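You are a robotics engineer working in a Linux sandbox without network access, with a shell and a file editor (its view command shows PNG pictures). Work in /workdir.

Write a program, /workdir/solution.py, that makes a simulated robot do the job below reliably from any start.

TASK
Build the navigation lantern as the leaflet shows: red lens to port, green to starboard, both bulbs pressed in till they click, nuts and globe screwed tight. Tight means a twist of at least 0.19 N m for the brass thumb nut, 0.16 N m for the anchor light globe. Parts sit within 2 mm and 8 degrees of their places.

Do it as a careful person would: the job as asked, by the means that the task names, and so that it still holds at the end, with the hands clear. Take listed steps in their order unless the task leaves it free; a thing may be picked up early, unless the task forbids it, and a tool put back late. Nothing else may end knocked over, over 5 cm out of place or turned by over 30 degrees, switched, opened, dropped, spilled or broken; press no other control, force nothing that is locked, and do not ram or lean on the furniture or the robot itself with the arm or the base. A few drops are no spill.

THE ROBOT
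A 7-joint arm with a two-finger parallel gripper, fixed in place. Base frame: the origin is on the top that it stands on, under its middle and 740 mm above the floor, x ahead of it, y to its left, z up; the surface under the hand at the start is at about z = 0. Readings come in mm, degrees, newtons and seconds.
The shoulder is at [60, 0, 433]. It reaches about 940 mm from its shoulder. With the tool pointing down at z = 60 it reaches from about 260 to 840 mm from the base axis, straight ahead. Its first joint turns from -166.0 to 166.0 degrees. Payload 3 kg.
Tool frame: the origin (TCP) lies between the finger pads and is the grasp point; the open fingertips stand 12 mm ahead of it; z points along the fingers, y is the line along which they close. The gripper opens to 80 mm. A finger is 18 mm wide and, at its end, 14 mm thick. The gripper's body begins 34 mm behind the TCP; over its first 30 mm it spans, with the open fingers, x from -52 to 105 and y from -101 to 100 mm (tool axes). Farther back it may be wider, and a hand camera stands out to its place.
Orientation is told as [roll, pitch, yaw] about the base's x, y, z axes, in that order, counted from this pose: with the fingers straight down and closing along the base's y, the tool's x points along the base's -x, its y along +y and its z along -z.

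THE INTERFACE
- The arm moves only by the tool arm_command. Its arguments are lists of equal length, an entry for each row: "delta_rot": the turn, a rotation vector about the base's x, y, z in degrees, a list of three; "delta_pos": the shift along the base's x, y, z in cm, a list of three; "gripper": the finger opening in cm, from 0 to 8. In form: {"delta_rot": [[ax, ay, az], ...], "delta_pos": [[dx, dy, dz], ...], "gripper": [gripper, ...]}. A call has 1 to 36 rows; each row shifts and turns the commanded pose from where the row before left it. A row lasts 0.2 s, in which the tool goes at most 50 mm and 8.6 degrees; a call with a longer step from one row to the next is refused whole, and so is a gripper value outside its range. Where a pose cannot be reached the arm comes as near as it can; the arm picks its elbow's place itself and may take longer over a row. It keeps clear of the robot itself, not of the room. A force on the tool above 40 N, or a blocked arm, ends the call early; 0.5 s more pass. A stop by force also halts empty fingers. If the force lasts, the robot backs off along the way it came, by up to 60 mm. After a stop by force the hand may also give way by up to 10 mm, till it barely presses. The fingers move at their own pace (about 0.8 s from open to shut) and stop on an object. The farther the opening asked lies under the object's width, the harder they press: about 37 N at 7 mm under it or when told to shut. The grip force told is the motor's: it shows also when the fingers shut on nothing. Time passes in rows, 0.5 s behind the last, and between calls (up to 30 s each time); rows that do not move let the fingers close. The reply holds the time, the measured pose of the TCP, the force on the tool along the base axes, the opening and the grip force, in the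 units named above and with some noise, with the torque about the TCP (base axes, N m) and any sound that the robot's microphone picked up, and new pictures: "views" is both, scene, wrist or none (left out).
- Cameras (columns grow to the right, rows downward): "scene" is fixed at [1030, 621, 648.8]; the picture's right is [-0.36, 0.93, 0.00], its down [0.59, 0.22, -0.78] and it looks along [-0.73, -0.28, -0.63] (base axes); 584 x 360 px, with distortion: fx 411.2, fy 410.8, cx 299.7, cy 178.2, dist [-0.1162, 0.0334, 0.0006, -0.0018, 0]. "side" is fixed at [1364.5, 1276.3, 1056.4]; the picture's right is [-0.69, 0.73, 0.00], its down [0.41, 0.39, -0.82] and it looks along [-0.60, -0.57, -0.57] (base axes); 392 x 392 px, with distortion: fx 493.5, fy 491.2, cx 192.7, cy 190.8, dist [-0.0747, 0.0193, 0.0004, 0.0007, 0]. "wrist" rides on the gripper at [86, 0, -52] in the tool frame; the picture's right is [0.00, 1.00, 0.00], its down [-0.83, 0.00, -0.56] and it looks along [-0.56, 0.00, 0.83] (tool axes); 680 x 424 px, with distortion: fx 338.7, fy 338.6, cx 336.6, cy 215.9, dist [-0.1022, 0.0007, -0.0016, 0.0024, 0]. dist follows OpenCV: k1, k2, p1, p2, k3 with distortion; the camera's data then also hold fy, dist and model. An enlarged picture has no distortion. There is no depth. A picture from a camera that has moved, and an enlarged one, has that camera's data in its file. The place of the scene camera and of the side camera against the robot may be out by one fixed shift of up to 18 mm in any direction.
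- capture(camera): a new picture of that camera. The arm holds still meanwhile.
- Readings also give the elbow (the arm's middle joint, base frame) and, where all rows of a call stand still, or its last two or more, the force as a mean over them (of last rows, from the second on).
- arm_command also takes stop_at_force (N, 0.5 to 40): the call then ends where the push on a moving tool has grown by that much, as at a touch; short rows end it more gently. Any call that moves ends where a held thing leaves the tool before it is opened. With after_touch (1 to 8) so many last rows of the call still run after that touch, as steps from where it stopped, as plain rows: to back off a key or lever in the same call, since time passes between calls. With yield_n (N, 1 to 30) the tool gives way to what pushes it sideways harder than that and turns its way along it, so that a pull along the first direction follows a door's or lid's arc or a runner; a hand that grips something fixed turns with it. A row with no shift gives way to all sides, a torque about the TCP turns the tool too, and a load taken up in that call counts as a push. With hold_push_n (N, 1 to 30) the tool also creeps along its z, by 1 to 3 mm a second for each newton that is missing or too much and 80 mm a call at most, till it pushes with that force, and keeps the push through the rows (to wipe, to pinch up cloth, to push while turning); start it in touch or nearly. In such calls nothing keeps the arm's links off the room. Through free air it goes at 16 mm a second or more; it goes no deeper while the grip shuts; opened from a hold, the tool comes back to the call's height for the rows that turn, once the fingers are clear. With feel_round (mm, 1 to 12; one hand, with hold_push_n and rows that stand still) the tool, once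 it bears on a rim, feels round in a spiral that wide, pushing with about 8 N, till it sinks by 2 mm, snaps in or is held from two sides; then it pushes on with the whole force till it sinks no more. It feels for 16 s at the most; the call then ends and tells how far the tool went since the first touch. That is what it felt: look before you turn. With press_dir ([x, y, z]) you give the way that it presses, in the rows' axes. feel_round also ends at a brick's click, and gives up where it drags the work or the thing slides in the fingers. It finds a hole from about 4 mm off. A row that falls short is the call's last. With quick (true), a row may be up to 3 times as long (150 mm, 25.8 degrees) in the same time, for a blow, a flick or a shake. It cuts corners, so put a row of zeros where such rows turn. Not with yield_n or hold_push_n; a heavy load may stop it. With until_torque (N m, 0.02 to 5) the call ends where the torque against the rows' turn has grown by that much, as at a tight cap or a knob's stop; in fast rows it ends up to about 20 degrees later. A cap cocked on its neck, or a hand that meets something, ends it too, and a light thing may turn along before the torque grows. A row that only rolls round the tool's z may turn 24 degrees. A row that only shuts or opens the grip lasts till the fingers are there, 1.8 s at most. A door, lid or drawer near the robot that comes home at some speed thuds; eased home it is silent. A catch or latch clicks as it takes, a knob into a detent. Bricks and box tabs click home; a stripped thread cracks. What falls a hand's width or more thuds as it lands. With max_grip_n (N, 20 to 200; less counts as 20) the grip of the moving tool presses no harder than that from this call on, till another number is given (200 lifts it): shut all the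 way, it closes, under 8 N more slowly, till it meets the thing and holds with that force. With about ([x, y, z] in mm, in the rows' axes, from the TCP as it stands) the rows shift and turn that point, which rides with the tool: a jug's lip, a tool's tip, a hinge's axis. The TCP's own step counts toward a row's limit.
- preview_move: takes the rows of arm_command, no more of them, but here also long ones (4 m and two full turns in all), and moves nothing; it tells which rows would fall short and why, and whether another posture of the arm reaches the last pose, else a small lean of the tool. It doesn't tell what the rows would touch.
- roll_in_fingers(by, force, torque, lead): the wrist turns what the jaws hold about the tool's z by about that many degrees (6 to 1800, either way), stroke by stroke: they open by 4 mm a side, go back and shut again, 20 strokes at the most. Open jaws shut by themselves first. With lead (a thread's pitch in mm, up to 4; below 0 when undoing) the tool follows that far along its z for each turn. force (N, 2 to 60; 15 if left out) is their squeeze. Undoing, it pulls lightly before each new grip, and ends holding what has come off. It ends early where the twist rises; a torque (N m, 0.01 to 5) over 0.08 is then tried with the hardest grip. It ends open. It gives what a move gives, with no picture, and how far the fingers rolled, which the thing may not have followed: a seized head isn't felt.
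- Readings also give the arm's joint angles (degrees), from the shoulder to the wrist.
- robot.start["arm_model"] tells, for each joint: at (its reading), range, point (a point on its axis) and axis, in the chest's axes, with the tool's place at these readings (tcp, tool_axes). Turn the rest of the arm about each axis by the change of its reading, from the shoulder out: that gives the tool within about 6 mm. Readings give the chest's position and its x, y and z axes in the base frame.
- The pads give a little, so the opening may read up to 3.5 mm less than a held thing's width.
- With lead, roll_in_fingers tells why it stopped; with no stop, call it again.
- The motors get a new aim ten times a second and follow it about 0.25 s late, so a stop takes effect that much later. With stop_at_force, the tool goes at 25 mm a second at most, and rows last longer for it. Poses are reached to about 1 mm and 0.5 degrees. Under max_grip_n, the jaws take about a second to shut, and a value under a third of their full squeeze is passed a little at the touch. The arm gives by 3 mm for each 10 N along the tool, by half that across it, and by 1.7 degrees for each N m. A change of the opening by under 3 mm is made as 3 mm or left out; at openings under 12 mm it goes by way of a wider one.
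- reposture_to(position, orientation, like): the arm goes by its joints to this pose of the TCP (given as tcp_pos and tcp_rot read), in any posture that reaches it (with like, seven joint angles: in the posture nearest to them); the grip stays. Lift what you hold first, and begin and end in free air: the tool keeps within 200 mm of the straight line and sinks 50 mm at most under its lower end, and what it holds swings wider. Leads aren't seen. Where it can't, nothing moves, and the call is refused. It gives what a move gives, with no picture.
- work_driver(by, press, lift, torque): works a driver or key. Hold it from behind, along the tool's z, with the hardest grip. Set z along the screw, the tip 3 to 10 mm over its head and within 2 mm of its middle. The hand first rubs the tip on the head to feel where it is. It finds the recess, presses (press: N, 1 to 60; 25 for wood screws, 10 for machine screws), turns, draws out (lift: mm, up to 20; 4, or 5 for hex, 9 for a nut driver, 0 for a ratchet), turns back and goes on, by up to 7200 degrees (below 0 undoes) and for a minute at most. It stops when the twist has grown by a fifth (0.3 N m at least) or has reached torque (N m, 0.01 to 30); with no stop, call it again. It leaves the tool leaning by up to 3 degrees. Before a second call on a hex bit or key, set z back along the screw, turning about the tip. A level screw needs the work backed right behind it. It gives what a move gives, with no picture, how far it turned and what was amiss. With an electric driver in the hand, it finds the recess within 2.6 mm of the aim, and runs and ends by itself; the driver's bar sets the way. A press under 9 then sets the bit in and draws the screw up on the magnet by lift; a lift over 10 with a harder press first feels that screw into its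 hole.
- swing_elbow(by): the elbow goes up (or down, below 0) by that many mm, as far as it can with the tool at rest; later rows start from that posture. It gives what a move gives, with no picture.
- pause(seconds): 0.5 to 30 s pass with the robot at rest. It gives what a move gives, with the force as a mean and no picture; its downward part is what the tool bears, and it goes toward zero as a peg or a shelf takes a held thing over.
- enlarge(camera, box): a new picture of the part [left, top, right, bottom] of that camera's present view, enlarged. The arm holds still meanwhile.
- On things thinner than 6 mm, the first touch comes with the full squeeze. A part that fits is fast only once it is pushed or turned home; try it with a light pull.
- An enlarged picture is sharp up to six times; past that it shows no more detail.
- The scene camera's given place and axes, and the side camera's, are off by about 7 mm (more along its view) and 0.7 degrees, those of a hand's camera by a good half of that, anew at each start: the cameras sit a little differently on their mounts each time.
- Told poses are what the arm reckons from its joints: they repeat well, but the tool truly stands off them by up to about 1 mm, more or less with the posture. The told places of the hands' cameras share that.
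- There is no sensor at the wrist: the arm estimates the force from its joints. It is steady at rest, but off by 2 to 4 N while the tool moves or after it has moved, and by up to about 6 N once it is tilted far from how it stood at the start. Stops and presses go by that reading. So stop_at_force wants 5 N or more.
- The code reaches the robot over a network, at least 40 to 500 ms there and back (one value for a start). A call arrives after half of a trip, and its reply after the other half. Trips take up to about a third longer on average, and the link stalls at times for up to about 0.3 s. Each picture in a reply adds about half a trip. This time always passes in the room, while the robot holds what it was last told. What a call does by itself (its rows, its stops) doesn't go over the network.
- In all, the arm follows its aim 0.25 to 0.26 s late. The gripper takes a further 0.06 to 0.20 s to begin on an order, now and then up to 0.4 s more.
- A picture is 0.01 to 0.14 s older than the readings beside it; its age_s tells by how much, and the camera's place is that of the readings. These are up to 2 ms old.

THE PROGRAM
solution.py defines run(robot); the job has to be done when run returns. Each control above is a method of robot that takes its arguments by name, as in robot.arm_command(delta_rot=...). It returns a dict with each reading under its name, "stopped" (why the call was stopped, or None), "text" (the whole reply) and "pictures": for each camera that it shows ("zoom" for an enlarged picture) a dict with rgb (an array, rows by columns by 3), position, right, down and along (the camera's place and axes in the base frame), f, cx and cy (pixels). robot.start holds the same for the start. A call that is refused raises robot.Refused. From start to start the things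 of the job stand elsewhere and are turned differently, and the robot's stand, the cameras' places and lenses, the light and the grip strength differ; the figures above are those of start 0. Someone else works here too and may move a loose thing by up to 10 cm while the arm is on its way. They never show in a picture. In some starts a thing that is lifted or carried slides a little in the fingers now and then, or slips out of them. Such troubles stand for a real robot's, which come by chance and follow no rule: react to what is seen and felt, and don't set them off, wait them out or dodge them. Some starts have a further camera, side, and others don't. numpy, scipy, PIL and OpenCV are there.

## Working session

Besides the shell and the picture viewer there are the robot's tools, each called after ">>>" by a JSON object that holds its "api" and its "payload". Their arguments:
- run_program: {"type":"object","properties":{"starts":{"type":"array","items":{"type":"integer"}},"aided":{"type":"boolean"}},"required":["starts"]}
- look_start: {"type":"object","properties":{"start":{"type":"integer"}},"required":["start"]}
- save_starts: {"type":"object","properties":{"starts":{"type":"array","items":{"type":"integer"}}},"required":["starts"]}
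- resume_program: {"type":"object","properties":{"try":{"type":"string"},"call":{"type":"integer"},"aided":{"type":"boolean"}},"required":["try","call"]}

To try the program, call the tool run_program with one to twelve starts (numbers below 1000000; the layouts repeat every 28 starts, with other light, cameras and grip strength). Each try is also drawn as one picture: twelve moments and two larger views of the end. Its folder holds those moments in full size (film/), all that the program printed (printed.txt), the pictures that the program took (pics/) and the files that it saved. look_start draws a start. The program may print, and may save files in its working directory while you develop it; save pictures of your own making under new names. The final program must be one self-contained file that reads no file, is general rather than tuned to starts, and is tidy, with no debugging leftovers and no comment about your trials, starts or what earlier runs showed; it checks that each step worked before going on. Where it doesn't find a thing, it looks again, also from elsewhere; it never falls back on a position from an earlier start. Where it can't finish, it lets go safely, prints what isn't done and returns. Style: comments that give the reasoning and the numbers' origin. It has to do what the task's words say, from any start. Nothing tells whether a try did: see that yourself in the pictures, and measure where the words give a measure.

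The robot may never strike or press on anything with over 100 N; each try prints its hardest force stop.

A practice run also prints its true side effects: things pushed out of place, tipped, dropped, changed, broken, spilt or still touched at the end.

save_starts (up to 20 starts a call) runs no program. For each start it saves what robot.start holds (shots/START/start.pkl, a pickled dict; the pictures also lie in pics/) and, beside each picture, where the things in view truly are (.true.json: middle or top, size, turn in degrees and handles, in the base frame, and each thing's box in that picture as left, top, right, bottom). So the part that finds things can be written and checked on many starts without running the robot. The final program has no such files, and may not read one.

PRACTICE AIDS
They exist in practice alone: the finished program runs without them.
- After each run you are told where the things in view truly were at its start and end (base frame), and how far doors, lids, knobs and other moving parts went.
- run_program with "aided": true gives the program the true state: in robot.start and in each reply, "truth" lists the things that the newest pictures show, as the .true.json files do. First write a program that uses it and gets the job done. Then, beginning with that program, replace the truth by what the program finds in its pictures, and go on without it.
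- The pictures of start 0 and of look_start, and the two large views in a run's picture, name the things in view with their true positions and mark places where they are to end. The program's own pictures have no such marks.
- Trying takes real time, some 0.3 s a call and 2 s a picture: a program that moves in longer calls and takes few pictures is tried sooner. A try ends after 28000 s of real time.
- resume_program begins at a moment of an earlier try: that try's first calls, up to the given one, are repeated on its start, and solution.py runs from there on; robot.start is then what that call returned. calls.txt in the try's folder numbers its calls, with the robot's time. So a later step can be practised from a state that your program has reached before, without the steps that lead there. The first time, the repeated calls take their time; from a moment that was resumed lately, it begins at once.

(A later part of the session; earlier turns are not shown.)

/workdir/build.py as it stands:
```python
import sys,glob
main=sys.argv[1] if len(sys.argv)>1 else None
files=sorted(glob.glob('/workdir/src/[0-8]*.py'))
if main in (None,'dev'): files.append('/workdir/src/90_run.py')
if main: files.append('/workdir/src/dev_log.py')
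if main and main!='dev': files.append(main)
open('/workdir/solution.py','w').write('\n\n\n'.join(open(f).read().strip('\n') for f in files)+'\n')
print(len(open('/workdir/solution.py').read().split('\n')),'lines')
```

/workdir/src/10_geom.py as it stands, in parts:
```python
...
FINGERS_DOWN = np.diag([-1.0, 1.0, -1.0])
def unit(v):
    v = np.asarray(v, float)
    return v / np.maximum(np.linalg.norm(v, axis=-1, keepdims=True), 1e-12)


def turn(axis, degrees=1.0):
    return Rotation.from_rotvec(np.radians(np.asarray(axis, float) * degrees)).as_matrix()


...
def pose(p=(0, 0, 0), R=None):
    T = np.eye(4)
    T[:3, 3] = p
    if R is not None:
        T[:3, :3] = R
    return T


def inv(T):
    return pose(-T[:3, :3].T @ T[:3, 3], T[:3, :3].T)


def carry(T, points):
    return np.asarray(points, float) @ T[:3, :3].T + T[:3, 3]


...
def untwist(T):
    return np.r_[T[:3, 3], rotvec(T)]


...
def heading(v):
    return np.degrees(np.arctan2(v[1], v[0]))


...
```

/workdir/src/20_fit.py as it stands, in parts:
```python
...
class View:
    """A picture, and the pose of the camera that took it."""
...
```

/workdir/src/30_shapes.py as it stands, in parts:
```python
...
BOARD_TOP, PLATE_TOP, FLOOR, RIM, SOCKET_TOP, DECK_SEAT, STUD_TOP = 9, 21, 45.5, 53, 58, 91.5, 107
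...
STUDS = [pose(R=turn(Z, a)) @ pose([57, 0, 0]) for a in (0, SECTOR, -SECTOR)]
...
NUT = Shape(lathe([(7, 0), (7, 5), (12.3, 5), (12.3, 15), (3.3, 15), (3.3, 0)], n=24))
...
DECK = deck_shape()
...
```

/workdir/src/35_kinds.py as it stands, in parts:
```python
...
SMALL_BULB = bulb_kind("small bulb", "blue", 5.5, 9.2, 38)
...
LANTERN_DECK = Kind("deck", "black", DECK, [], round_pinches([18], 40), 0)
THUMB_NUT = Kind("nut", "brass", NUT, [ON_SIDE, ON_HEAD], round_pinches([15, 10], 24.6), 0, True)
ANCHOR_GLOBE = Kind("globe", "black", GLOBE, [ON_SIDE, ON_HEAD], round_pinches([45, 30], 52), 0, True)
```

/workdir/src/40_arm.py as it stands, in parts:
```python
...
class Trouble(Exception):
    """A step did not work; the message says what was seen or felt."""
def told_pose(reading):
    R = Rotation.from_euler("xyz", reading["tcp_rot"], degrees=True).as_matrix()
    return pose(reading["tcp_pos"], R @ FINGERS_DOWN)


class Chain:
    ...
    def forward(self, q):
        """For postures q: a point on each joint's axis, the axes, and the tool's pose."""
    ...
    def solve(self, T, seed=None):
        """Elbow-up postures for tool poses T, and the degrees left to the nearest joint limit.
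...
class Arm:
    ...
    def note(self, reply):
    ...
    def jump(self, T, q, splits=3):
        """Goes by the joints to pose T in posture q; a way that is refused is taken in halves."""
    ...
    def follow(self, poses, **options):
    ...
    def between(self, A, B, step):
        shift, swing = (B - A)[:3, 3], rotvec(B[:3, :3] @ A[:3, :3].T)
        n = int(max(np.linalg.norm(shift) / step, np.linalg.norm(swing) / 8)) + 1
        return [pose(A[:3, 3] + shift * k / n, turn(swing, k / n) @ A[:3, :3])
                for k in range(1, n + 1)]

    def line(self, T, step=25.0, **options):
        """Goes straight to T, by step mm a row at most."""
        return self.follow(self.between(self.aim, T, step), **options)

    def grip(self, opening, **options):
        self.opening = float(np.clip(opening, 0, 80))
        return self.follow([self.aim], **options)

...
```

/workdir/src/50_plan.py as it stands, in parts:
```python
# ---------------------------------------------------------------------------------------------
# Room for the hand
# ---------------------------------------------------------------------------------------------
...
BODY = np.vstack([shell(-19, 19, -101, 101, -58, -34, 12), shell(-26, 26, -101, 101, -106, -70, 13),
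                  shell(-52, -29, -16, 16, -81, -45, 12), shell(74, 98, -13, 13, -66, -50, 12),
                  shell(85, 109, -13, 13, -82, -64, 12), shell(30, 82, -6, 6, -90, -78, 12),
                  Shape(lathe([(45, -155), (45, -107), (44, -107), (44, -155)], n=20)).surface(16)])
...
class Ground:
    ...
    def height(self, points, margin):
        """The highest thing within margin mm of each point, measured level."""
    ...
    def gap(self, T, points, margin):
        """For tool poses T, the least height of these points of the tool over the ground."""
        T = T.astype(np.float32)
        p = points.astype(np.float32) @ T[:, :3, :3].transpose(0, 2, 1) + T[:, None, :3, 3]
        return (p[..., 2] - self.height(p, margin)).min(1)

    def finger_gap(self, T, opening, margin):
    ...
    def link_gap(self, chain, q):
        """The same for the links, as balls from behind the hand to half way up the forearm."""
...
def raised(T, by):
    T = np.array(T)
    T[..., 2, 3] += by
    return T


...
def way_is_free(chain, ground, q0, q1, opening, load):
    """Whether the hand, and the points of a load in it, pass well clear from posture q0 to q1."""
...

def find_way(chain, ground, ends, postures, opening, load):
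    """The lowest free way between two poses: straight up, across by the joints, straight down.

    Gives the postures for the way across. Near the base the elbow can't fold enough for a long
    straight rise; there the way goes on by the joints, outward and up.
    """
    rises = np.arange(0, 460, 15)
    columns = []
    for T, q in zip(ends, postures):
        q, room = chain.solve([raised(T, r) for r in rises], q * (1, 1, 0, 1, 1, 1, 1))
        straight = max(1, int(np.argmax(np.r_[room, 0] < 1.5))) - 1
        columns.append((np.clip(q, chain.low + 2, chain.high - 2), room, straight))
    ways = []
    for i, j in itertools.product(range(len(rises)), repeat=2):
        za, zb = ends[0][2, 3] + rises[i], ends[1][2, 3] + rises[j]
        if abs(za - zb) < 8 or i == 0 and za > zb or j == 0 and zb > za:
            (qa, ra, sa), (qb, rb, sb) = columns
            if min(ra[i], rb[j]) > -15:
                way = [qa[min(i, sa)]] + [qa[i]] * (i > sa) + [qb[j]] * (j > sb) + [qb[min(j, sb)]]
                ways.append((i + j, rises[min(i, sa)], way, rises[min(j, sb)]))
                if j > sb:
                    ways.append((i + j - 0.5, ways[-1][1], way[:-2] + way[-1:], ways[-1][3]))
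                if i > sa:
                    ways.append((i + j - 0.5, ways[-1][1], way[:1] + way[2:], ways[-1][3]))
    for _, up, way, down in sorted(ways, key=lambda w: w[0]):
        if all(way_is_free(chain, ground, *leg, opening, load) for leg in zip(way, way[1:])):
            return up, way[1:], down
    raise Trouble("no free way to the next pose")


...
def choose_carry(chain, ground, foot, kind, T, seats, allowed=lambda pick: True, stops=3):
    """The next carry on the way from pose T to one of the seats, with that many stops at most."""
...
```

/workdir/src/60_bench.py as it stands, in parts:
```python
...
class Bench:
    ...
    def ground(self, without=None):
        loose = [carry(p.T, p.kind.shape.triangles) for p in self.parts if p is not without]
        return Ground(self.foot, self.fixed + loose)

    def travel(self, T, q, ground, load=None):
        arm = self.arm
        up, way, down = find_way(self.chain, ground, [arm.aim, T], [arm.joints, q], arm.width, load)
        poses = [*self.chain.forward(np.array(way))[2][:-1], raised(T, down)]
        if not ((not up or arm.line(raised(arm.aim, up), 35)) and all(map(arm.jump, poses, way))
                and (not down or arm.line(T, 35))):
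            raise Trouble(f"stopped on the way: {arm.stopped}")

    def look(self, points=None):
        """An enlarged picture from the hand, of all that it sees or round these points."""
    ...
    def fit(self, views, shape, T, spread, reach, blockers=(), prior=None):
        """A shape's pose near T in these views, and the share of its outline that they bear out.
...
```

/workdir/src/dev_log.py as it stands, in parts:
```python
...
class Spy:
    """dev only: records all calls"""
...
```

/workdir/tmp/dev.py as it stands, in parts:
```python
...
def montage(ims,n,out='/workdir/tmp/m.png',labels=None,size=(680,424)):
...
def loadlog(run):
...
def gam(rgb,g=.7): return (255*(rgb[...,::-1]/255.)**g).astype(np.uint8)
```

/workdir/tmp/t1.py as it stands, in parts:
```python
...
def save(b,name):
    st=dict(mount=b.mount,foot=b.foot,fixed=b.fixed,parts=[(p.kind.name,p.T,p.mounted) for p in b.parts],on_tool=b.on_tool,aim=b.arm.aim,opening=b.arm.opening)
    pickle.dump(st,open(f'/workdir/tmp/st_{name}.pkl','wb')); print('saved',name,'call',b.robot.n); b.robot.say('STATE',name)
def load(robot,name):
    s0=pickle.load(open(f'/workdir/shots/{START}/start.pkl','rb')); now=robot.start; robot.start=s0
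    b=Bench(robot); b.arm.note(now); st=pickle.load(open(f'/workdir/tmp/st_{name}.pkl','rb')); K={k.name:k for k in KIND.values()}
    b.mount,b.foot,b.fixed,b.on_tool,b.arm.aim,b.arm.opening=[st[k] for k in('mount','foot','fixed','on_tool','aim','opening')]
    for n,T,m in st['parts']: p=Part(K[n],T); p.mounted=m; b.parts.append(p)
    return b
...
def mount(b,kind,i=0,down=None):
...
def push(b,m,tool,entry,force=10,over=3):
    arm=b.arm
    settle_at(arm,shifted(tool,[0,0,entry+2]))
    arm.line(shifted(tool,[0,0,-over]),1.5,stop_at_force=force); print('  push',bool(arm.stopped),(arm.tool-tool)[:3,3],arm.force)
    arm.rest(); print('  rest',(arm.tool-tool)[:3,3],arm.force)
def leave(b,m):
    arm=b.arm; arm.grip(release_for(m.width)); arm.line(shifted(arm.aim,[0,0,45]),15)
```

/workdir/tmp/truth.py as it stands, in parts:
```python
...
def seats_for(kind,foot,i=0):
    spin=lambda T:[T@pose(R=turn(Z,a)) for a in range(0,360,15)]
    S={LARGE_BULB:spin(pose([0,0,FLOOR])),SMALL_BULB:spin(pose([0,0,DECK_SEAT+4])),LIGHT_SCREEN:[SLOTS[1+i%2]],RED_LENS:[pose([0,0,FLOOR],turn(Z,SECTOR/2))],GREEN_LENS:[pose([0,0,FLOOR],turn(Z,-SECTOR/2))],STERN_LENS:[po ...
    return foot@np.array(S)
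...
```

```bash
cd /workdir && cat > tmp/dbg1.py <<'E'
exec(open('/workdir/tmp/dev.py').read())
exec(open('/workdir/tmp/t1.py').read().split('def overlay')[0])
class R: pass
L=loadlog('014'); r=R(); r.start=L[-1][2]
b=load(r,'lens'); arm=b.arm; arm.aim=arm.tool
part=[p for p in b.parts if p.kind is LANTERN_DECK][0]; seats=seats_for(part.kind,b.foot)
g=b.ground(part); m=choose_carry(b.chain,g,b.foot,part.kind,part.T,seats)
print(m.cost,m.pick_q,m.put_q,arm.joints)
load_=carry(inv(m.grasp),part.kind.cloud[::4]); tool=m.target@m.grasp
top=max(g.height(carry(m.target,part.kind.cloud),14).max(),m.target[2,3]+5); rise=top+14-m.target[2,3]; hover=raised(tool,rise); print(top,hover[:3,3])
for T,q in ((arm.aim,arm.joints),(hover,b.chain.solve(hover,m.put_q)[0][0])):
    rises=np.arange(0,460,30)
    q,room=b.chain.solve([raised(T,r) for r in rises],q*(1,1,0,1,1,1,1))
    q=np.clip(q,b.chain.low+2,b.chain.high-2); F=b.chain.forward(q)[2]
    print(np.c_[rises,room,F[:,:3,3],g.finger_gap(F,40,14),g.gap(F,BODY,14),g.link_gap(b.chain,q),g.gap(F,load_,14)])
E
python tmp/dbg1.py
```

```text
1.894592011554213 [  60.63   40.86    0.    163.36    0.    -24.23 -119.38] [  39.99   25.4     0.    146.03    1.08    8.47 -141.  ] [  61.6   33.1   -1.3  166.9   -1.7  -20.1 -117.7]
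106.401184 [395.78 280.   138.4 ]
[[  0.     7.14 195.89 240.33  56.53  35.37  81.34 101.48 -63.53]
 [ 30.     3.81 195.98 240.5   86.51  65.35 111.33 131.44 -33.56]
 [ 60.     0.92 201.52 250.37 118.73  96.93 141.7  161.96  90.54]
 [ 90.    -1.44 212.97 271.38 157.29 134.1  176.16 196.57 126.82]
 [120.    -3.15 221.18 284.81 198.29 174.13 214.12 234.48 165.96]
 [150.    -4.1  224.17 290.31 238.7  213.99 202.2  228.92 201.94]
 [180.    -4.23 222.75 287.88 274.94 250.16 239.36 224.99 241.15]
 [210.    -3.52 217.82 279.15 304.47 280.08 319.75 239.38 272.08]
 [240.    -2.04 210.56 266.33 326.27 302.75 344.15 231.63 295.28]
 [270.     0.14 202.16 251.42 340.84 318.58 362.47 227.41 311.9 ]
 [300.     2.88 196.   240.5  356.5  335.34 381.32 240.02 238.43]
 [330.     6.1  195.98 240.49 386.48 365.33 411.31 254.43 268.42]
 [360.     9.71 195.99 240.49 416.5  395.34 441.32 277.23 298.43]
 [390.    13.63 196.01 240.51 446.45 425.29 471.27 300.49 328.38]
 [420.    17.85 196.   240.5  476.5  455.34 501.32 324.28 358.43]
 [450.    22.31 196.   240.5  506.5  485.34 531.32 338.35 388.43]]
[[  0.    26.41 395.78 280.   138.4   35.37  66.07 175.08  14.05]
 [ 30.    25.26 395.78 280.   168.4   65.36  96.07 205.08  44.05]
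 [ 60.    24.58 395.76 279.99 198.42  95.38 126.08 235.09  74.07]
 [ 90.    24.37 395.69 279.98 228.45 125.41 156.11 265.13 104.1 ]
 [120.    24.62 395.54 279.95 258.46 155.43 186.11 295.14 134.12]
 [150.    25.41 395.78 280.   288.4  185.36 216.06 332.3  164.05]
 [180.    26.61 395.76 279.98 318.34 215.3  246.   362.24 193.99]
 [210.    28.27 395.78 280.   348.4  245.36 276.07 392.3  224.05]
 [240.    30.36 395.78 280.   378.4  275.36 306.07 353.89 254.05]
 [270.    32.84 395.78 280.   408.4  305.36 336.07 365.65 284.05]
 [300.    35.71 395.78 280.   438.4  335.36 366.07 361.02 314.04]
 [330.    38.94 395.78 280.   468.35 365.31 396.02 372.55 344.  ]
 [360.    42.51 395.77 279.99 498.14 395.1  425.81 384.09 373.78]
 [390.    46.49 395.78 280.   528.4  425.36 456.07 395.97 404.05]
 [420.    50.79 395.78 279.99 558.4  455.36 486.07 407.93 434.04]
 [450.    55.45 395.77 279.99 588.4  485.36 516.06 420.07 464.04]]
```

```bash
cd /workdir && python - <<'E'
s=open('src/50_plan.py').read()
a=s.index('def find_way('); b=s.index('# ---------------------------------------------------------------------------------------------\n# Choosing a grasp')
s=s[:a]+'''def column(chain, T, q):
    """The poses straight above T, 15 mm apart, as high as the arm reaches; and their postures.

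    Where the elbow can't fold or stretch enough, the hand leans by as little as will do.
    """
    across = unit(np.cross(Z, T[:3, 3] - chain.points[0]))
    turns = [turn(across, lean) @ T[:3, :3] for lean in (0, 5, -5, 10, -10, 15, -15, 20, -20)]
    poses = np.array([[pose(T[:3, 3] + rise * Z, R) for R in turns] for rise in range(15, 460, 15)])
    postures, room = chain.solve(poses, q * (1, 1, 0, 1, 1, 1, 1))
    good = room.reshape(len(poses), -1) > 2
    level = np.arange(np.argmin(np.r_[good.any(1), False]))
    lean = good.argmax(1)[level]
    return [T, *poses[level, lean]], [q, *postures.reshape(len(poses), -1, 7)[level, lean]]


def find_way(chain, ground, ends, postures, opening, load):
    """The lowest free way between two poses: straight up, across by the joints, straight down.

    Gives the poses on the way up, the posture in which to arrive, and the poses on the way down.
    """
    (up, leave), (down, arrive) = (column(chain, T, q) for T, q in zip(ends, postures))
    for i, j in sorted(itertools.product(range(len(up)), range(len(down))), key=sum):
        step = up[i][2, 3] - down[j][2, 3]
        if abs(step) < 8 or (i == 0 or j == len(down) - 1) and step > 0 or (
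                j == 0 or i == len(up) - 1) and step < 0:
            if way_is_free(chain, ground, leave[i], arrive[j], opening, load):
                return up[:i + 1], arrive[j], down[j::-1]
    raise Trouble("no free way to the next pose")


'''+s[b:]
open('src/50_plan.py','w').write(s)
s=open('src/60_bench.py').read()
a=s.index('        up, way, down = find_way'); b=s.index('            raise Trouble(f"stopped on the way')
s=s[:a]+'''        up, q, down = find_way(self.chain, ground, [arm.aim, T], [arm.joints, q], arm.width, load)
        if not (arm.along(up) and arm.jump(down[0], q) and arm.along(down)):
'''+s[b:]
open('src/60_bench.py','w').write(s)
s=open('src/40_arm.py').read()
s=s.replace('''    def grip(self''','''    def along(self, poses):
        """Goes from the first of these close poses to the last, by every second one."""
        poses = poses[:-1:2] + poses[-1:]
        return self.follow([T for leg in zip(poses, poses[1:]) for T in self.between(*leg, 35)])

    def grip(self''')
open('src/40_arm.py','w').write(s)
E
cat > tmp/t1c.py <<'E'
exec(open('/workdir/tmp/t1.py').read())
def run(robot):
    robot=Spy(robot); b=load(robot,'lens'); arm=b.arm
    part,m,tool=mount(b,LANTERN_DECK); save(b,'deckhover'); push(b,m,tool,16,10); 
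    if arm.tool[2,3]-tool[2,3]>2:
        arm.follow([arm.aim]*2,hold_push_n=8,feel_round=2); print('feel',(arm.tool-tool)[:3,3],arm.force,arm.stopped)
    leave(b,m); b.look(); save(b,'deck')
    part,m,tool=mount(b,THUMB_NUT,0); save(b,'nuthover'); print(tool,m.grasp)
    pickle.dump((m._asdict(),tool),open('/workdir/tmp/st_nutm.pkl','wb'))
    push(b,m,tool,13,6); b.look()
    for k in range(3):
        r=robot.roll_in_fingers(by=360,force=15,lead=1.0,torque=0.25); arm.note(r); print(r['text']); 
        b.look()
E
python build.py tmp/t1c.py
```

```text
1060 lines
```

>>> {"api": "resume_program", "payload": {"try": "014_start20", "call": 300}}

```text
start 20: the program ran to its end; ended at 602 s after 53 calls; force stops 0; side effects: none; picture: runs/015_start20/film.png
truly, at the start (base frame, mm): light screen middle [487.0, 392.0, 32.0], turned 1.0 degrees; light screen middle [529.0, 314.0, 32.0], turned 148.0 degrees; red side lens middle [766.0, 305.0, 32.0], turned -76.0 degrees; white stern lens middle [658.0, 351.0, 32.0], turned -19.0 degrees; green side lens middle [622.0, 233.0, 32.0], turned 101.0 degrees; lantern deck middle [195.0, 231.0, 18.0], turned 180.0 degrees; large lantern bulb middle [325.0, 155.0, 21.0], turned -9.0 degrees; small lantern bulb middle [103.0, 454.0, 18.0], turned 70.0 degrees; brass thumb nut middle [263.0, 356.0, 17.0], turned -61.0 degrees; brass thumb nut middle [170.0, 431.0, 17.0], turned -96.0 degrees; brass thumb nut middle [32.0, 417.0, 17.0], turned 162.0 degrees; anchor light globe middle [4.0, 291.0, 37.0], turned 94.0 degrees
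truly, at the end (base frame, mm): light screen middle [424.0, 293.0, 68.0], turned 23.0 degrees; light screen middle [366.0, 292.0, 68.0], turned 157.0 degrees; red side lens middle [422.0, 262.0, 68.0], turned -34.0 degrees; white stern lens middle [658.0, 351.0, 32.0], turned -19.0 degrees; green side lens middle [623.0, 233.0, 32.0], turned 101.0 degrees; lantern deck middle [395.0, 271.0, 100.0], turned 180.0 degrees; large lantern bulb middle [395.0, 280.0, 65.0], turned 71.0 degrees; small lantern bulb middle [105.0, 454.0, 18.0], turned -19.0 degrees; brass thumb nut middle [395.0, 223.0, 107.0], turned -106.0 degrees; brass thumb nut middle [170.0, 431.0, 17.0], turned -96.0 degrees; brass thumb nut middle [32.0, 417.0, 17.0], turned 162.0 degrees; anchor light globe middle [4.0, 291.0, 37.0], turned 94.0 degrees; lantern foot middle [395.0, 280.0, 58.0], turned 180.0 degrees; lantern kit board middle [395.0, 305.0, 9.0], turned 180.0 degrees; lantern leaflet middle [417.0, 15.0, 133.0], turned 180.0 degrees
truly, parts that move: blue mailer left front ear turns from 90 (shut) to 0 (open) degrees: -0 at the start, -0 to -0 on the way, -0 at the end; blue mailer front wall turns from 90 (shut) to 0 (open) degrees: 0 at the start, 0 to 0 on the way, 0 at the end
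deck pick fit 0.83 [-0.   -0.01 -0.11] [ 1.01  0.98 -0.17] w 40 final True
  grip 40.8 28.0
  in hand 0.88 [-1.32 -0.15  0.3  -0.19 -0.12 -0.14]
  foot [ 0.13  0.24 -0.39 -0.01 -0.02  0.17] [1.0, 1.0] [309, 268]
saved deckhover call 14
  settled 3 [ 0.09 -0.08  0.41]
  push True [0.49 0.22 1.01] [ 0.2 -0.3  0.6]
  rest [-0.11 -0.38  0.91] [ 0.3 -0.2  0.5]
saved deck call 26
nut pick fit 0.89 [ 0. -0.  0.] [0.31 0.65 0.59] w 24.6 final True
  grip 23.8 28.0
  in hand 0.97 [-2.12 -0.18  1.89  0.12 -0.   -0.  ]
  foot [-0.08  0.65 -0.83  0.03 -0.11  0.1 ] [0.99, 1.0] [218, 51]
saved nuthover call 39
[[ -0.5    0.87   0.   395.35]
 [  0.87   0.5    0.   224.54]
 [  0.     0.01  -1.   110.64]
 [  0.     0.     0.     1.  ]] [[-0.71 -0.71  0.    0.  ]
 [-0.71  0.71  0.    0.  ]
 [ 0.    0.   -1.   15.  ]
 [ 0.    0.    0.    1.  ]]
  settled 2 [ 0.15 -0.14 -0.54]
  push True [ 0.35  0.06 10.66] [-1.  -0.1  1.8]
  rest [ 0.35  0.06 10.66] [-1.   0.1  1.7]
time: 543.5
tcp_pos: [395.6, 223.0, 120.7]
tcp_rot: [0.3, 0.0, -60.4]
wrist_force: [0.3, -0.3, 0.3]
mean force: [0.2, -0.3, 0.2]
wrist_torque: [0.17, -0.02, 0.03]
width: 37.7
grasp_force: 0.0
joint angles: [44.0, 21.1, -6.2, 152.3, 19.0, 6.8, 79.8]
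elbow: [203.2, 125.9, 697.8]
chest position: [0.1, 0.0, 433.0]
chest axes: [[1.0, 0.0, 0.0], [0.0, 1.0, 0.0], [0.0, 0.0, 1.0]]
fingers rolled: 360.0
strokes: 3
time: 572.6
tcp_pos: [395.7, 223.1, 119.2]
tcp_rot: [0.3, -0.4, -60.6]
wrist_force: [-1.1, -0.6, -0.3]
mean force: [-1.28, -0.38, -0.33]
wrist_torque: [0.17, -0.13, 0.03]
width: 37.7
grasp_force: 0.1
joint angles: [47.4, 21.6, -8.6, 152.0, 22.4, 7.0, 77.8]
elbow: [198.9, 133.0, 697.2]
chest position: [0.1, 0.0, 433.0]
chest axes: [[1.0, 0.0, 0.0], [0.0, 1.0, 0.0], [0.0, 0.0, 1.0]]
fingers rolled: 360.0
strokes: 3
time: 601.2
tcp_pos: [395.4, 223.5, 117.4]
tcp_rot: [0.1, -0.7, -60.9]
wrist_force: [-0.2, 1.3, 0.9]
mean force: [-0.33, 1.38, 0.99]
wrist_torque: [-0.1, 0.07, 0.07]
width: 37.7
grasp_force: 0.0
joint angles: [49.4, 22.1, -10.0, 151.5, 24.6, 7.4, 76.7]
elbow: [197.1, 137.7, 694.8]
chest position: [0.1, 0.0, 433.0]
chest axes: [[1.0, 0.0, 0.0], [0.0, 1.0, 0.0], [0.0, 0.0, 1.0]]
fingers rolled: 360.0
strokes: 3
```

```bash
cd /workdir && tail -16 runs/015_start20/trace.txt | cut -c1-330; tail -3 runs/015_start20/calls.txt; ls runs/015_start20 runs/015_start20/pics; python - <<'E'
exec(open('/workdir/tmp/dev.py').read())
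L=loadlog('015'); ims=[gam(e[2]['pictures']['zoom']['rgb']) for e in L if e[0]=='enlarge']
montage(ims[2:3]+ims[4:],2)
E
```

```text
39 arm_command {n: 1,d: [-0.4,1.5,0.0],r: [-0.0,-0.3,-0.0],g: 0.0} -> t507 p[395.4,223.9,134.6] r[0.3,0.1,-60.3] F[0.0,-1.2,-0.3] M[0.15,0.05,0.1] w23.5 g27.6  
   # STATE nuthover
40 arm_command {n: 1,d: [0.0,0.0,-9.5],r: [0.0,0.0,0.0],g: 0.0} -> t508 p[395.8,224.4,125.5] r[0.3,0.0,-60.2] F[-0.5,-0.3,0.0] M[0.1,0.04,0.11] w23.5 g28.0  
41 arm_command {n: 1,d: [0.0,0.0,4.0],r: [0.0,0.0,0.0],g: 0.0} -> t509 p[395.5,224.4,130.2] r[0.3,0.0,-60.2] F[0.5,0.1,-1.2] M[0.01,0.09,-0.02] w23.5 g28.3  
42 arm_command {n: 1,d: [0.0,0.0,-4.0],r: [0.0,0.0,0.0],g: 0.0} -> t510 p[395.8,224.4,125.8] r[0.3,0.0,-60.2] F[1.1,0.0,-0.4] M[0.03,0.13,0.02] w23.5 g28.0  
43 arm_command {n: 1,d: [0.0,0.0,4.0],r: [0.0,0.0,0.0],g: 0.0} -> t511 p[395.5,224.5,129.8] r[0.2,0.0,-60.2] F[-0.1,0.1,-0.7] M[0.08,-0.06,-0.04] w23.5 g28.3  
44 arm_command {n: 1,d: [0.0,0.0,-4.0],r: [0.0,0.0,0.0],g: 0.0} -> t512 p[395.5,224.4,125.1] r[0.3,0.0,-60.2] F[0.3,-0.2,1.1] M[0.07,0.02,0.09] w23.5 g28.4  
45 arm_command {n: 13,d: [0.0,0.0,-18.0],r: [0.0,0.0,0.0],g: 0.0,stop_at_force: 6} -> t514 p[395.7,224.6,121.3] r[0.3,0.0,-60.2] F[-1.0,-0.1,1.8] M[-0.01,-0.13,0.25] w23.8 g28.2 stopped in row 5: the force on the tool changed by as much as was asked; the commanded pose now lies on the row's line, as far along as the tool got sto
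46 arm_command {n: 3,d: [0.0,0.0,0.0],r: [0.0,0.0,0.0],g: 0.0} -> t516 p[395.7,224.6,121.3] r[0.3,0.0,-60.2] F[-1.0,0.1,1.7] M[-0.02,-0.15,0.25] w23.8 g28.0  mean force: [-1.05, 0.01, 1.5]
47 enlarge {camera: wrist,box: [0,0,680,424]} ->   0.73 times; it has an f, cx and cy of its own
48 roll_in_fingers {by: 360,force: 15,lead: 1.0,torque: 0.25} -> t544 p[395.6,223.0,120.7] r[0.3,0.0,-60.4] F[0.3,-0.3,0.3] M[0.17,-0.02,0.03] w37.7 g0.0  mean force: [0.2, -0.3, 0.2] | fingers rolled: 360.0 | strokes: 3
49 enlarge {camera: wrist,box: [0,0,680,424]} ->   0.73 times; it has an f, cx and cy of its own
50 roll_in_fingers {by: 360,force: 15,lead: 1.0,torque: 0.25} -> t573 p[395.7,223.1,119.2] r[0.3,-0.4,-60.6] F[-1.1,-0.6,-0.3] M[0.17,-0.13,0.03] w37.7 g0.1  mean force: [-1.28, -0.38, -0.33] | fingers rolled: 360.0 | strokes: 3
51 enlarge {camera: wrist,box: [0,0,680,424]} ->   0.73 times; it has an f, cx and cy of its own
52 roll_in_fingers {by: 360,force: 15,lead: 1.0,torque: 0.25} -> t601 p[395.4,223.5,117.4] r[0.1,-0.7,-60.9] F[-0.2,1.3,0.9] M[-0.1,0.07,0.07] w37.7 g0.0  mean force: [-0.33, 1.38, 0.99] | fingers rolled: 360.0 | strokes: 3
53 enlarge {camera: wrist,box: [0,0,680,424]} ->   0.73 times; it has an f, cx and cy of its own
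351 572.9 s enlarge
352 601.2 s roll_in_fingers
353 601.6 s enlarge
runs/015_start20:
calls.txt
film
film.png
log.pkl
o01_pick.png
o02_hand.png
o03_pick.png
o04_hand.png
pics
printed.txt
solution.py
trace.txt

runs/015_start20/pics:
349_zoom.json
349_zoom.png
357_zoom.json
357_zoom.png
371_zoom.json
371_zoom.png
375_zoom.json
375_zoom.png
384_zoom.json
384_zoom.png
393_zoom.json
393_zoom.png
396_zoom.json
396_zoom.png
399_zoom.json
399_zoom.png
401_zoom.json
401_zoom.png
```

View /workdir/tmp/m.png

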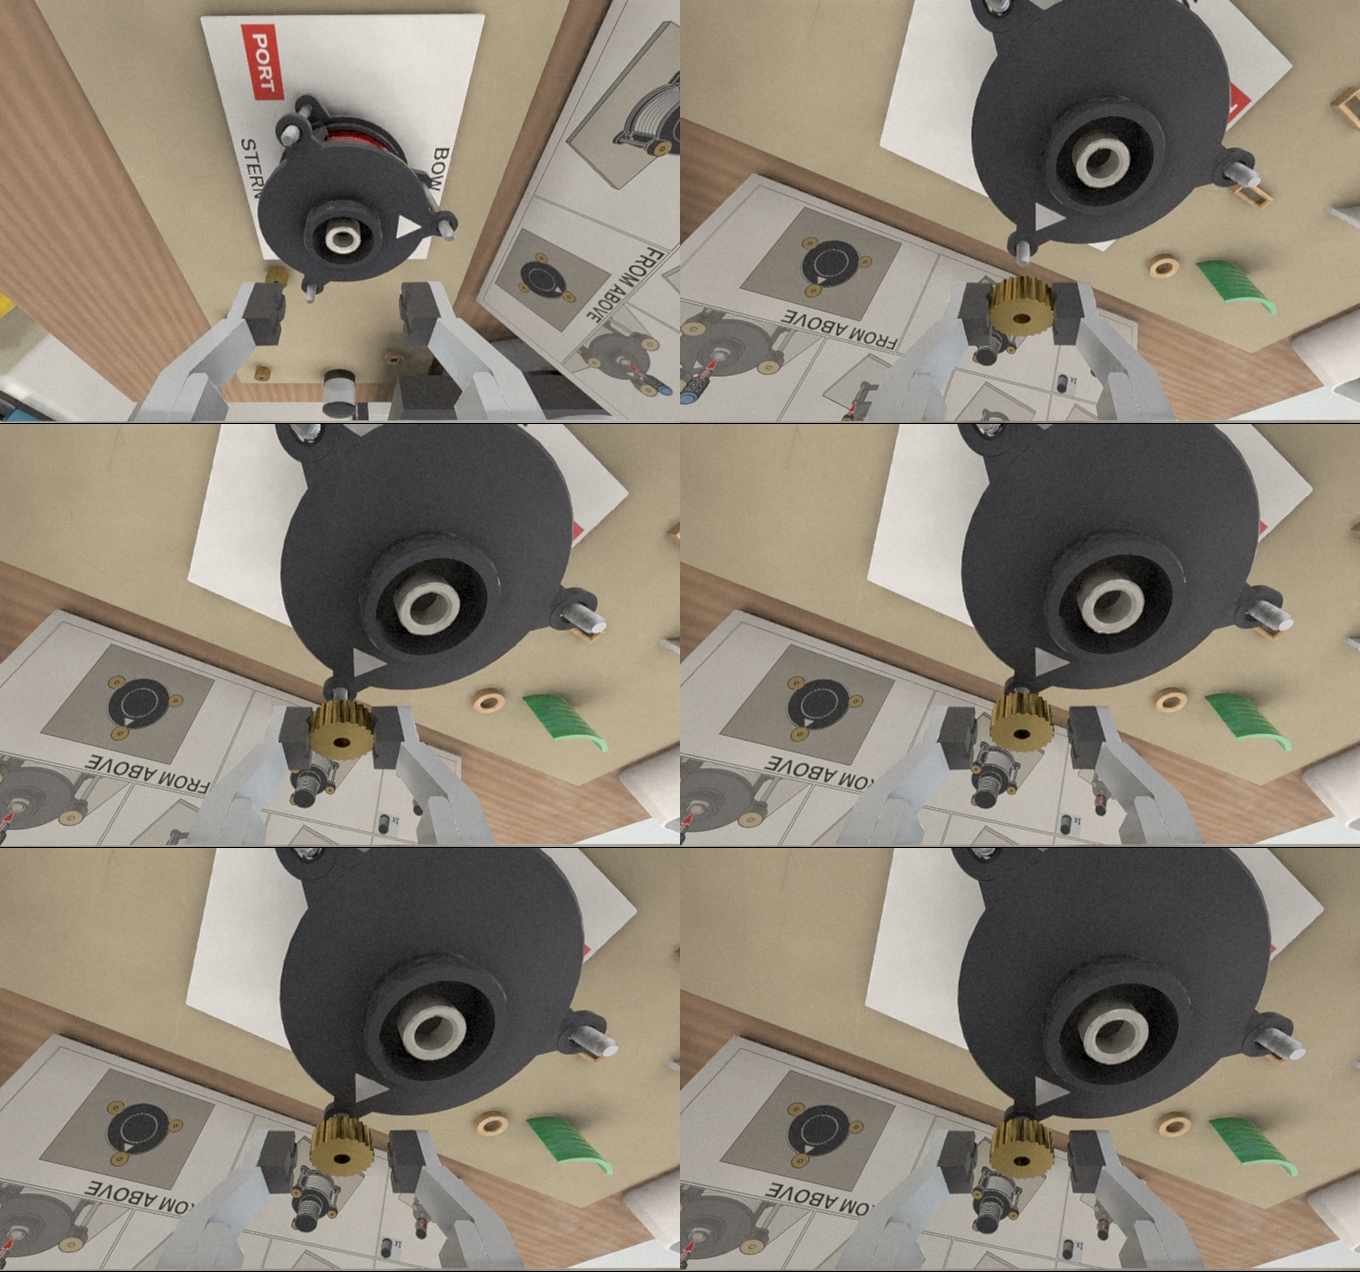

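```bash
cd /workdir && cat > tmp/dbg2.py <<'E'
exec(open('/workdir/tmp/dev.py').read())
exec(open('/workdir/tmp/t1.py').read().split('def overlay')[0])
class R: pass
L=loadlog(sys.argv[1]); r=R(); r.start=[e for e in L if e[2] and 'tcp_pos' in e[2]][-1][2]
b=load(r,'nuthover')
for e in L[int(sys.argv[2]):]:
    if e[0]=='enlarge':
        v=View(e[2]['pictures']['zoom'],None,w); v.camera=v.told@b.mount
        D,s=b.fit([v],DECK,b.foot@pose([0,0,DECK_SEAT]),[1,1,1,.2,.2,.5],2)
        best=max([b.fit([v],NUT,b.foot@STUDS[0]@pose([0,0,z]),[1,1,3,.2,.2,.01],3) for z in (96,99,102,105)],key=lambda f:f[1])
        print(untwist(inv(b.foot)@D),round(s,2),(inv(b.foot)@best[0])[:3,3],best[1],(inv(b.foot)@tool)[:3,3])
    elif e[2] and 'width' in e[2]: w=e[2]['width']; tool=told_pose(e[2])
E
python tmp/dbg2.py 015 40
cat > tmp/t1d.py <<'E'
exec(open('/workdir/tmp/t1.py').read())
def run(robot):
    robot=Spy(robot); b=load(robot,'nuthover'); arm=b.arm; arm.aim=arm.tool
    for k in range(3):
        r=robot.roll_in_fingers(by=1080,force=15,lead=2.0,torque=0.25); arm.note(r); print({k:v for k,v in r.items() if k not in ('pictures','text','chest axes','chest position','elbow')}); 
        b.look()
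E
python build.py tmp/t1d.py
```

```text
[ 0.14  0.18 91.21  0.28  0.1   0.04] 0.78 [ 56.83   0.96 105.41] 0.9693251533742332 [ 55.36  -0.01 122.18]
[ 0.19  0.48 90.95  0.25  0.01 -0.24] 0.79 [ 56.81   0.24 101.76] 0.9769585253456222 [ 56.96  -0.11 121.59]
[ 0.21  0.49 91.07  0.21 -0.01 -0.29] 0.8 [ 56.55   0.04 101.06] 0.9360730593607306 [ 56.86  -0.01 120.09]
[ 0.24  0.64 91.11  0.2  -0.06 -0.26] 0.77 [ 55.9   -0.17 100.51] 0.9099099099099099 [ 56.47  -0.31 118.29]
1053 lines
```

>>> {"api": "resume_program", "payload": {"try": "015_start20", "call": 352}}

```text
start 20: the program ran to its end; ended at 739 s after 6 calls; force stops 0; side effects: none; picture: runs/016_start20/film.png
truly, at the start (base frame, mm): light screen middle [487.0, 392.0, 32.0], turned 1.0 degrees; light screen middle [529.0, 314.0, 32.0], turned 148.0 degrees; red side lens middle [766.0, 305.0, 32.0], turned -76.0 degrees; white stern lens middle [658.0, 351.0, 32.0], turned -19.0 degrees; green side lens middle [622.0, 233.0, 32.0], turned 101.0 degrees; lantern deck middle [195.0, 231.0, 18.0], turned 180.0 degrees; large lantern bulb middle [325.0, 155.0, 21.0], turned -9.0 degrees; small lantern bulb middle [103.0, 454.0, 18.0], turned 70.0 degrees; brass thumb nut middle [263.0, 356.0, 17.0], turned -61.0 degrees; brass thumb nut middle [170.0, 431.0, 17.0], turned -96.0 degrees; brass thumb nut middle [32.0, 417.0, 17.0], turned 162.0 degrees; anchor light globe middle [4.0, 291.0, 37.0], turned 94.0 degrees
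truly, at the end (base frame, mm): light screen middle [425.0, 292.0, 68.0], turned 22.0 degrees; light screen middle [366.0, 292.0, 68.0], turned 157.0 degrees; red side lens middle [422.0, 262.0, 68.0], turned -34.0 degrees; white stern lens middle [658.0, 351.0, 32.0], turned -19.0 degrees; green side lens middle [623.0, 233.0, 32.0], turned 101.0 degrees; lantern deck middle [395.0, 270.0, 104.0], turned 180.0 degrees; large lantern bulb middle [395.0, 280.0, 65.0], turned 71.0 degrees; small lantern bulb middle [105.0, 454.0, 18.0], turned -19.0 degrees; brass thumb nut middle [395.0, 223.0, 103.0], turned 153.0 degrees; brass thumb nut middle [170.0, 431.0, 17.0], turned -96.0 degrees; brass thumb nut middle [32.0, 417.0, 17.0], turned 162.0 degrees; anchor light globe middle [4.0, 291.0, 37.0], turned 94.0 degrees; lantern foot middle [395.0, 280.0, 58.0], turned 180.0 degrees; lantern kit board middle [395.0, 305.0, 9.0], turned 180.0 degrees; lantern leaflet middle [417.0, 15.0, 133.0], turned 180.0 degrees
truly, parts that move: blue mailer front wall turns from 90 (shut) to 0 (open) degrees: 0 at the start, 0 to 0 on the way, 0 at the end
{'stopped': None, 'time': 664.3, 'tcp_pos': [395.6, 223.4, 114.3], 'tcp_rot': [-0.3, -0.2, -111.4], 'wrist_force': [-1.0, 1.1, 0.2], 'mean force': [-0.91, 1.0, 0.07], 'wrist_torque': [-0.17, -0.11, 0.09], 'width': 37.7, 'grasp_force': 0.1, 'joint angles': [59.6, 24.2, -17.1, 149.2, 42.3, 10.6, 113.4], 'fingers rolled': 950.0, 'strokes': 6}
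{'stopped': 'the twist at the wrist rose to the torque asked for', 'time': 723.2, 'tcp_pos': [395.5, 223.0, 113.2], 'tcp_rot': [0.0, 0.0, -71.0], 'wrist_force': [-0.8, 0.4, 1.0], 'mean force': [-0.64, 0.28, 1.02], 'wrist_torque': [0.11, -0.09, 0.12], 'width': 37.7, 'grasp_force': 0.0, 'joint angles': [50.7, 23.2, -10.2, 150.6, 31.6, 7.7, 81.0], 'fingers rolled': 533.0, 'strokes': 6}
{'stopped': 'the twist at the wrist rose to the torque asked for', 'time': 738.6, 'tcp_pos': [395.5, 223.0, 112.9], 'tcp_rot': [-0.1, 0.0, -103.4], 'wrist_force': [-0.1, 0.0, 0.7], 'mean force': [-0.21, -0.09, 0.88], 'wrist_torque': [-0.01, 0.1, 0.08], 'width': 37.7, 'grasp_force': 0.0, 'joint angles': [57.6, 24.2, -15.3, 149.5, 41.7, 9.5, 105.8], 'fingers rolled': 22.0, 'strokes': 2}
```

```bash
cd /workdir && python - <<'E'
exec(open('/workdir/tmp/dev.py').read())
exec(open('/workdir/tmp/t1.py').read().split('def overlay')[0])
class R: pass
L=loadlog('016'); r=R(); r.start=[e for e in L if e[2] and 'tcp_pos' in e[2]][-1][2]
b=load(r,'nuthover'); ims=[]
for e in L:
    if e[0]=='enlarge':
        v=View(e[2]['pictures']['zoom'],None,w); v.camera=v.told@b.mount
        D,s=b.fit([v],DECK,b.foot@pose([0,0,DECK_SEAT]),[1,1,3,3,3,.5],6)
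        best=max([b.fit([v],NUT,b.foot@STUDS[0]@pose([0,0,z]),[1,1,3,.2,.2,.01],3) for z in (96,99,102,105)],key=lambda f:f[1])
        print(untwist(inv(b.foot)@D),round(s,2),(inv(b.foot)@best[0])[:3,3],best[1],(inv(b.foot)@tool)[:3,3]); ims.append(gam(v.rgb))
    elif e[2] and 'width' in e[2]: w=e[2]['width']; tool=told_pose(e[2])
f=sorted(glob.glob('/workdir/runs/016_start20/film/*')); print(f)
montage(ims[:2]+[cv2.imread(x) for x in f[-2:]],2)
E
```

```text
[ 0.33  0.26 90.96  0.13 -0.17 -0.33] 0.76 [56.85  0.37 97.26] 0.9866666666666666 [ 56.58  -0.11 115.19]
[ 0.45  0.5  95.64  0.16  5.86  0.08] 0.73 [56.44  0.11 96.01] 0.9452054794520548 [ 56.98  -0.2  114.09]
[ 0.33  0.25 96.06  0.02  6.18  0.05] 0.73 [56.65  0.49 95.87] 0.9638009049773756 [ 56.99  -0.2  113.79]
['/workdir/runs/016_start20/film/00_444s.png', '/workdir/runs/016_start20/film/01_468s.png', '/workdir/runs/016_start20/film/02_468s.png', '/workdir/runs/016_start20/film/03_493s.png', '/workdir/runs/016_start20/film/04_544s.png', '/workdir/runs/016_start20/film/05_544s.png', '/workdir/runs/016_start20/film/06_573s.png', '/workdir/runs/016_start20/film/07_573s.png', '/workdir/runs/016_start20/film/08_664s.png', '/workdir/runs/016_start20/film/09_723s.png', '/workdir/runs/016_start20/film/10_723s.png', '/workdir/runs/016_start20/film/11_739s.png']
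```

View /workdir/tmp/m.png

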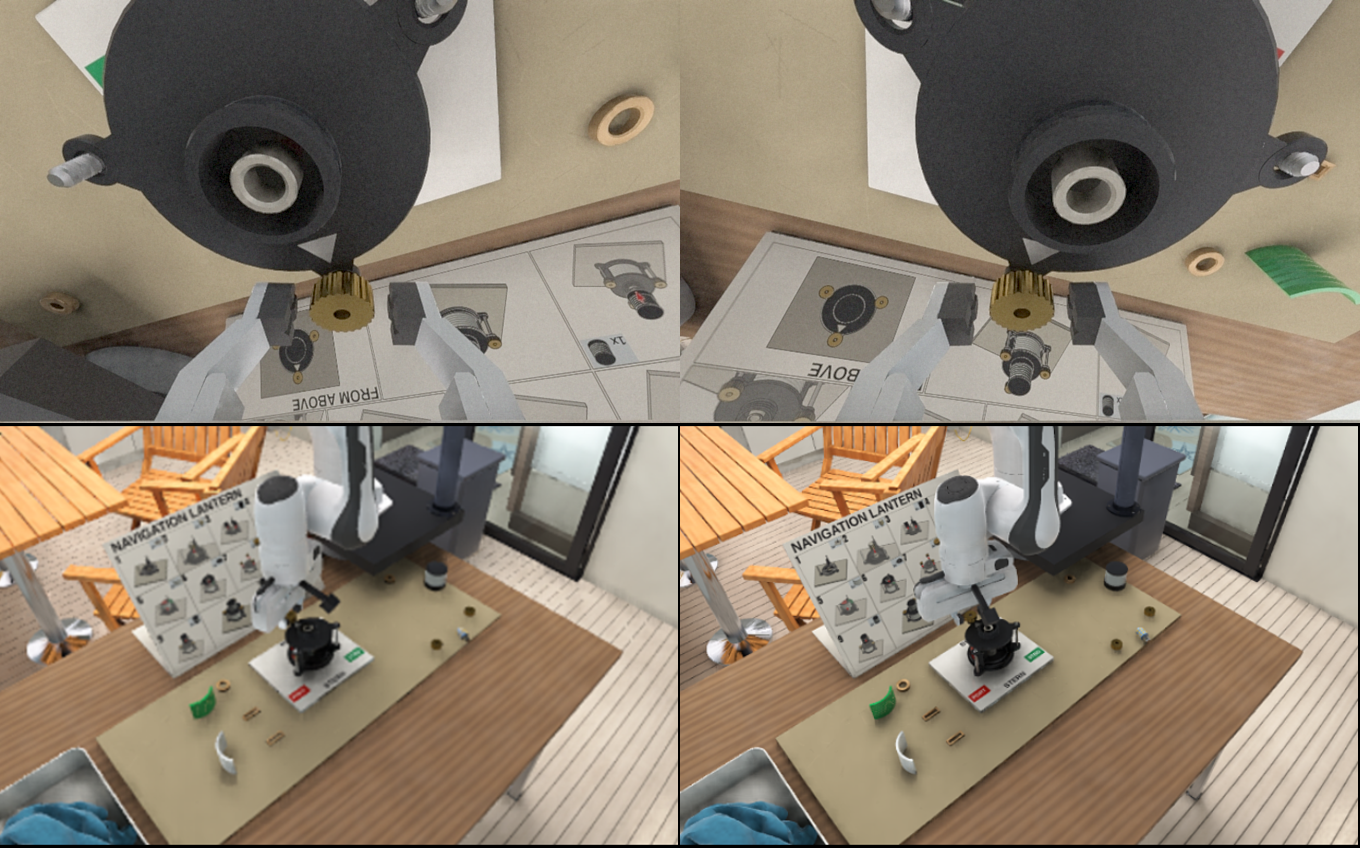

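```bash
cd /workdir
cat > tmp/t1e.py <<'E'
exec(open('/workdir/tmp/t1.py').read())
def feel(b,tool,r=2,f=8):
    arm=b.arm; arm.follow([arm.aim]*2,hold_push_n=f,feel_round=r); print('  feel',(arm.tool-tool)[:3,3],arm.force,arm.stopped)
def roll(b,**kw):
    arm=b.arm; r=b.robot.roll_in_fingers(**kw); arm.note(r); arm.aim=arm.tool; arm.opening=arm.width
    print('  roll',kw,'->',r.get('fingers rolled'),r.get('strokes'),r['stopped'],arm.heard,(inv(b.foot)@arm.tool)[:3,3],arm.width); return r
def gap(b,i):
    v=b.look(); D,s=b.fit([v],DECK,b.foot@pose([0,0,DECK_SEAT]),[1,1,1,1,1,.5],3)
    best=max([b.fit([v],NUT,b.foot@STUDS[i]@pose([0,0,z]),[1,1,3,.2,.2,.01],3) for z in (96,99,102,105)],key=lambda f:f[1])
    g=(inv(D)@best[0])[2,3]-4; print('  deck',untwist(inv(b.foot)@D),round(s,2),'nut',(inv(b.foot@STUDS[i])@best[0])[:3,3],round(best[1],2),'gap %.2f'%g); return g
def run(robot):
    robot=Spy(robot); b=load(robot,'lens'); arm=b.arm
    part,m,tool=mount(b,LANTERN_DECK); push(b,m,tool,16,10); 
    if arm.tool[2,3]-tool[2,3]>2: feel(b,tool)
    leave(b,m); save(b,'deck'); tools=[]
    for i in range(3):
        part,m,tool=mount(b,THUMB_NUT,i); push(b,m,tool,13,6)
        if arm.tool[2,3]-tool[2,3]>8: feel(b,tool)
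        g=gap(b,i)
        for k in range(6):
            roll(b,by=float(min(720,(g-1.2)*360)),lead=1.0,force=15); g=gap(b,i)
            if g<1.45: break
        tools.append((arm.aim,arm.joints)); arm.line(raised(arm.aim,40))
    save(b,'nuts'); pickle.dump(tools,open('/workdir/tmp/st_nuttools.pkl','wb'))
    for torque in (0.08,0.25):
      for i in range(3):
        T=pose(carry(b.foot@STUDS[i],[0,0,DECK_SEAT+19.5]),turn(Z,heading(tools[i][0][:3,1])-90)@FINGERS_DOWN)
        b.travel(raised(T,40),b.chain.solve(raised(T,40))[0][0],b.ground()); arm.line(T,10)
        roll(b,by=720,lead=1.0,force=15,torque=torque); gap(b,i); arm.line(raised(arm.aim,40))
    save(b,'tight')
    part,m,tool=mount(b,SMALL_BULB); save(b,'smallhover'); push(b,m,tool,13,10); print(arm.heard)
    arm.line(raised(tool,-9),1.0,stop_at_force=30); print('press',(arm.tool-tool)[:3,3],arm.force,arm.heard,arm.stopped)
    leave(b,m); b.look(); save(b,'small')
    part,m,tool=mount(b,ANCHOR_GLOBE); save(b,'globehover'); push(b,m,tool,15,6); feel(b,tool); b.look()
    for k in range(4):
        r=roll(b,by=360,lead=2.0,force=15,torque=0.21); b.look()
        if r['stopped']: break
    arm.line(raised(arm.aim,50)); b.look()
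E
python build.py tmp/t1e.py; grep -n enlarge runs/014_start20/calls.txt | tail -3
```

```text
1085 lines
366:366 542.2 s enlarge
380:380 561.1 s enlarge
386:386 568.8 s enlarge
```

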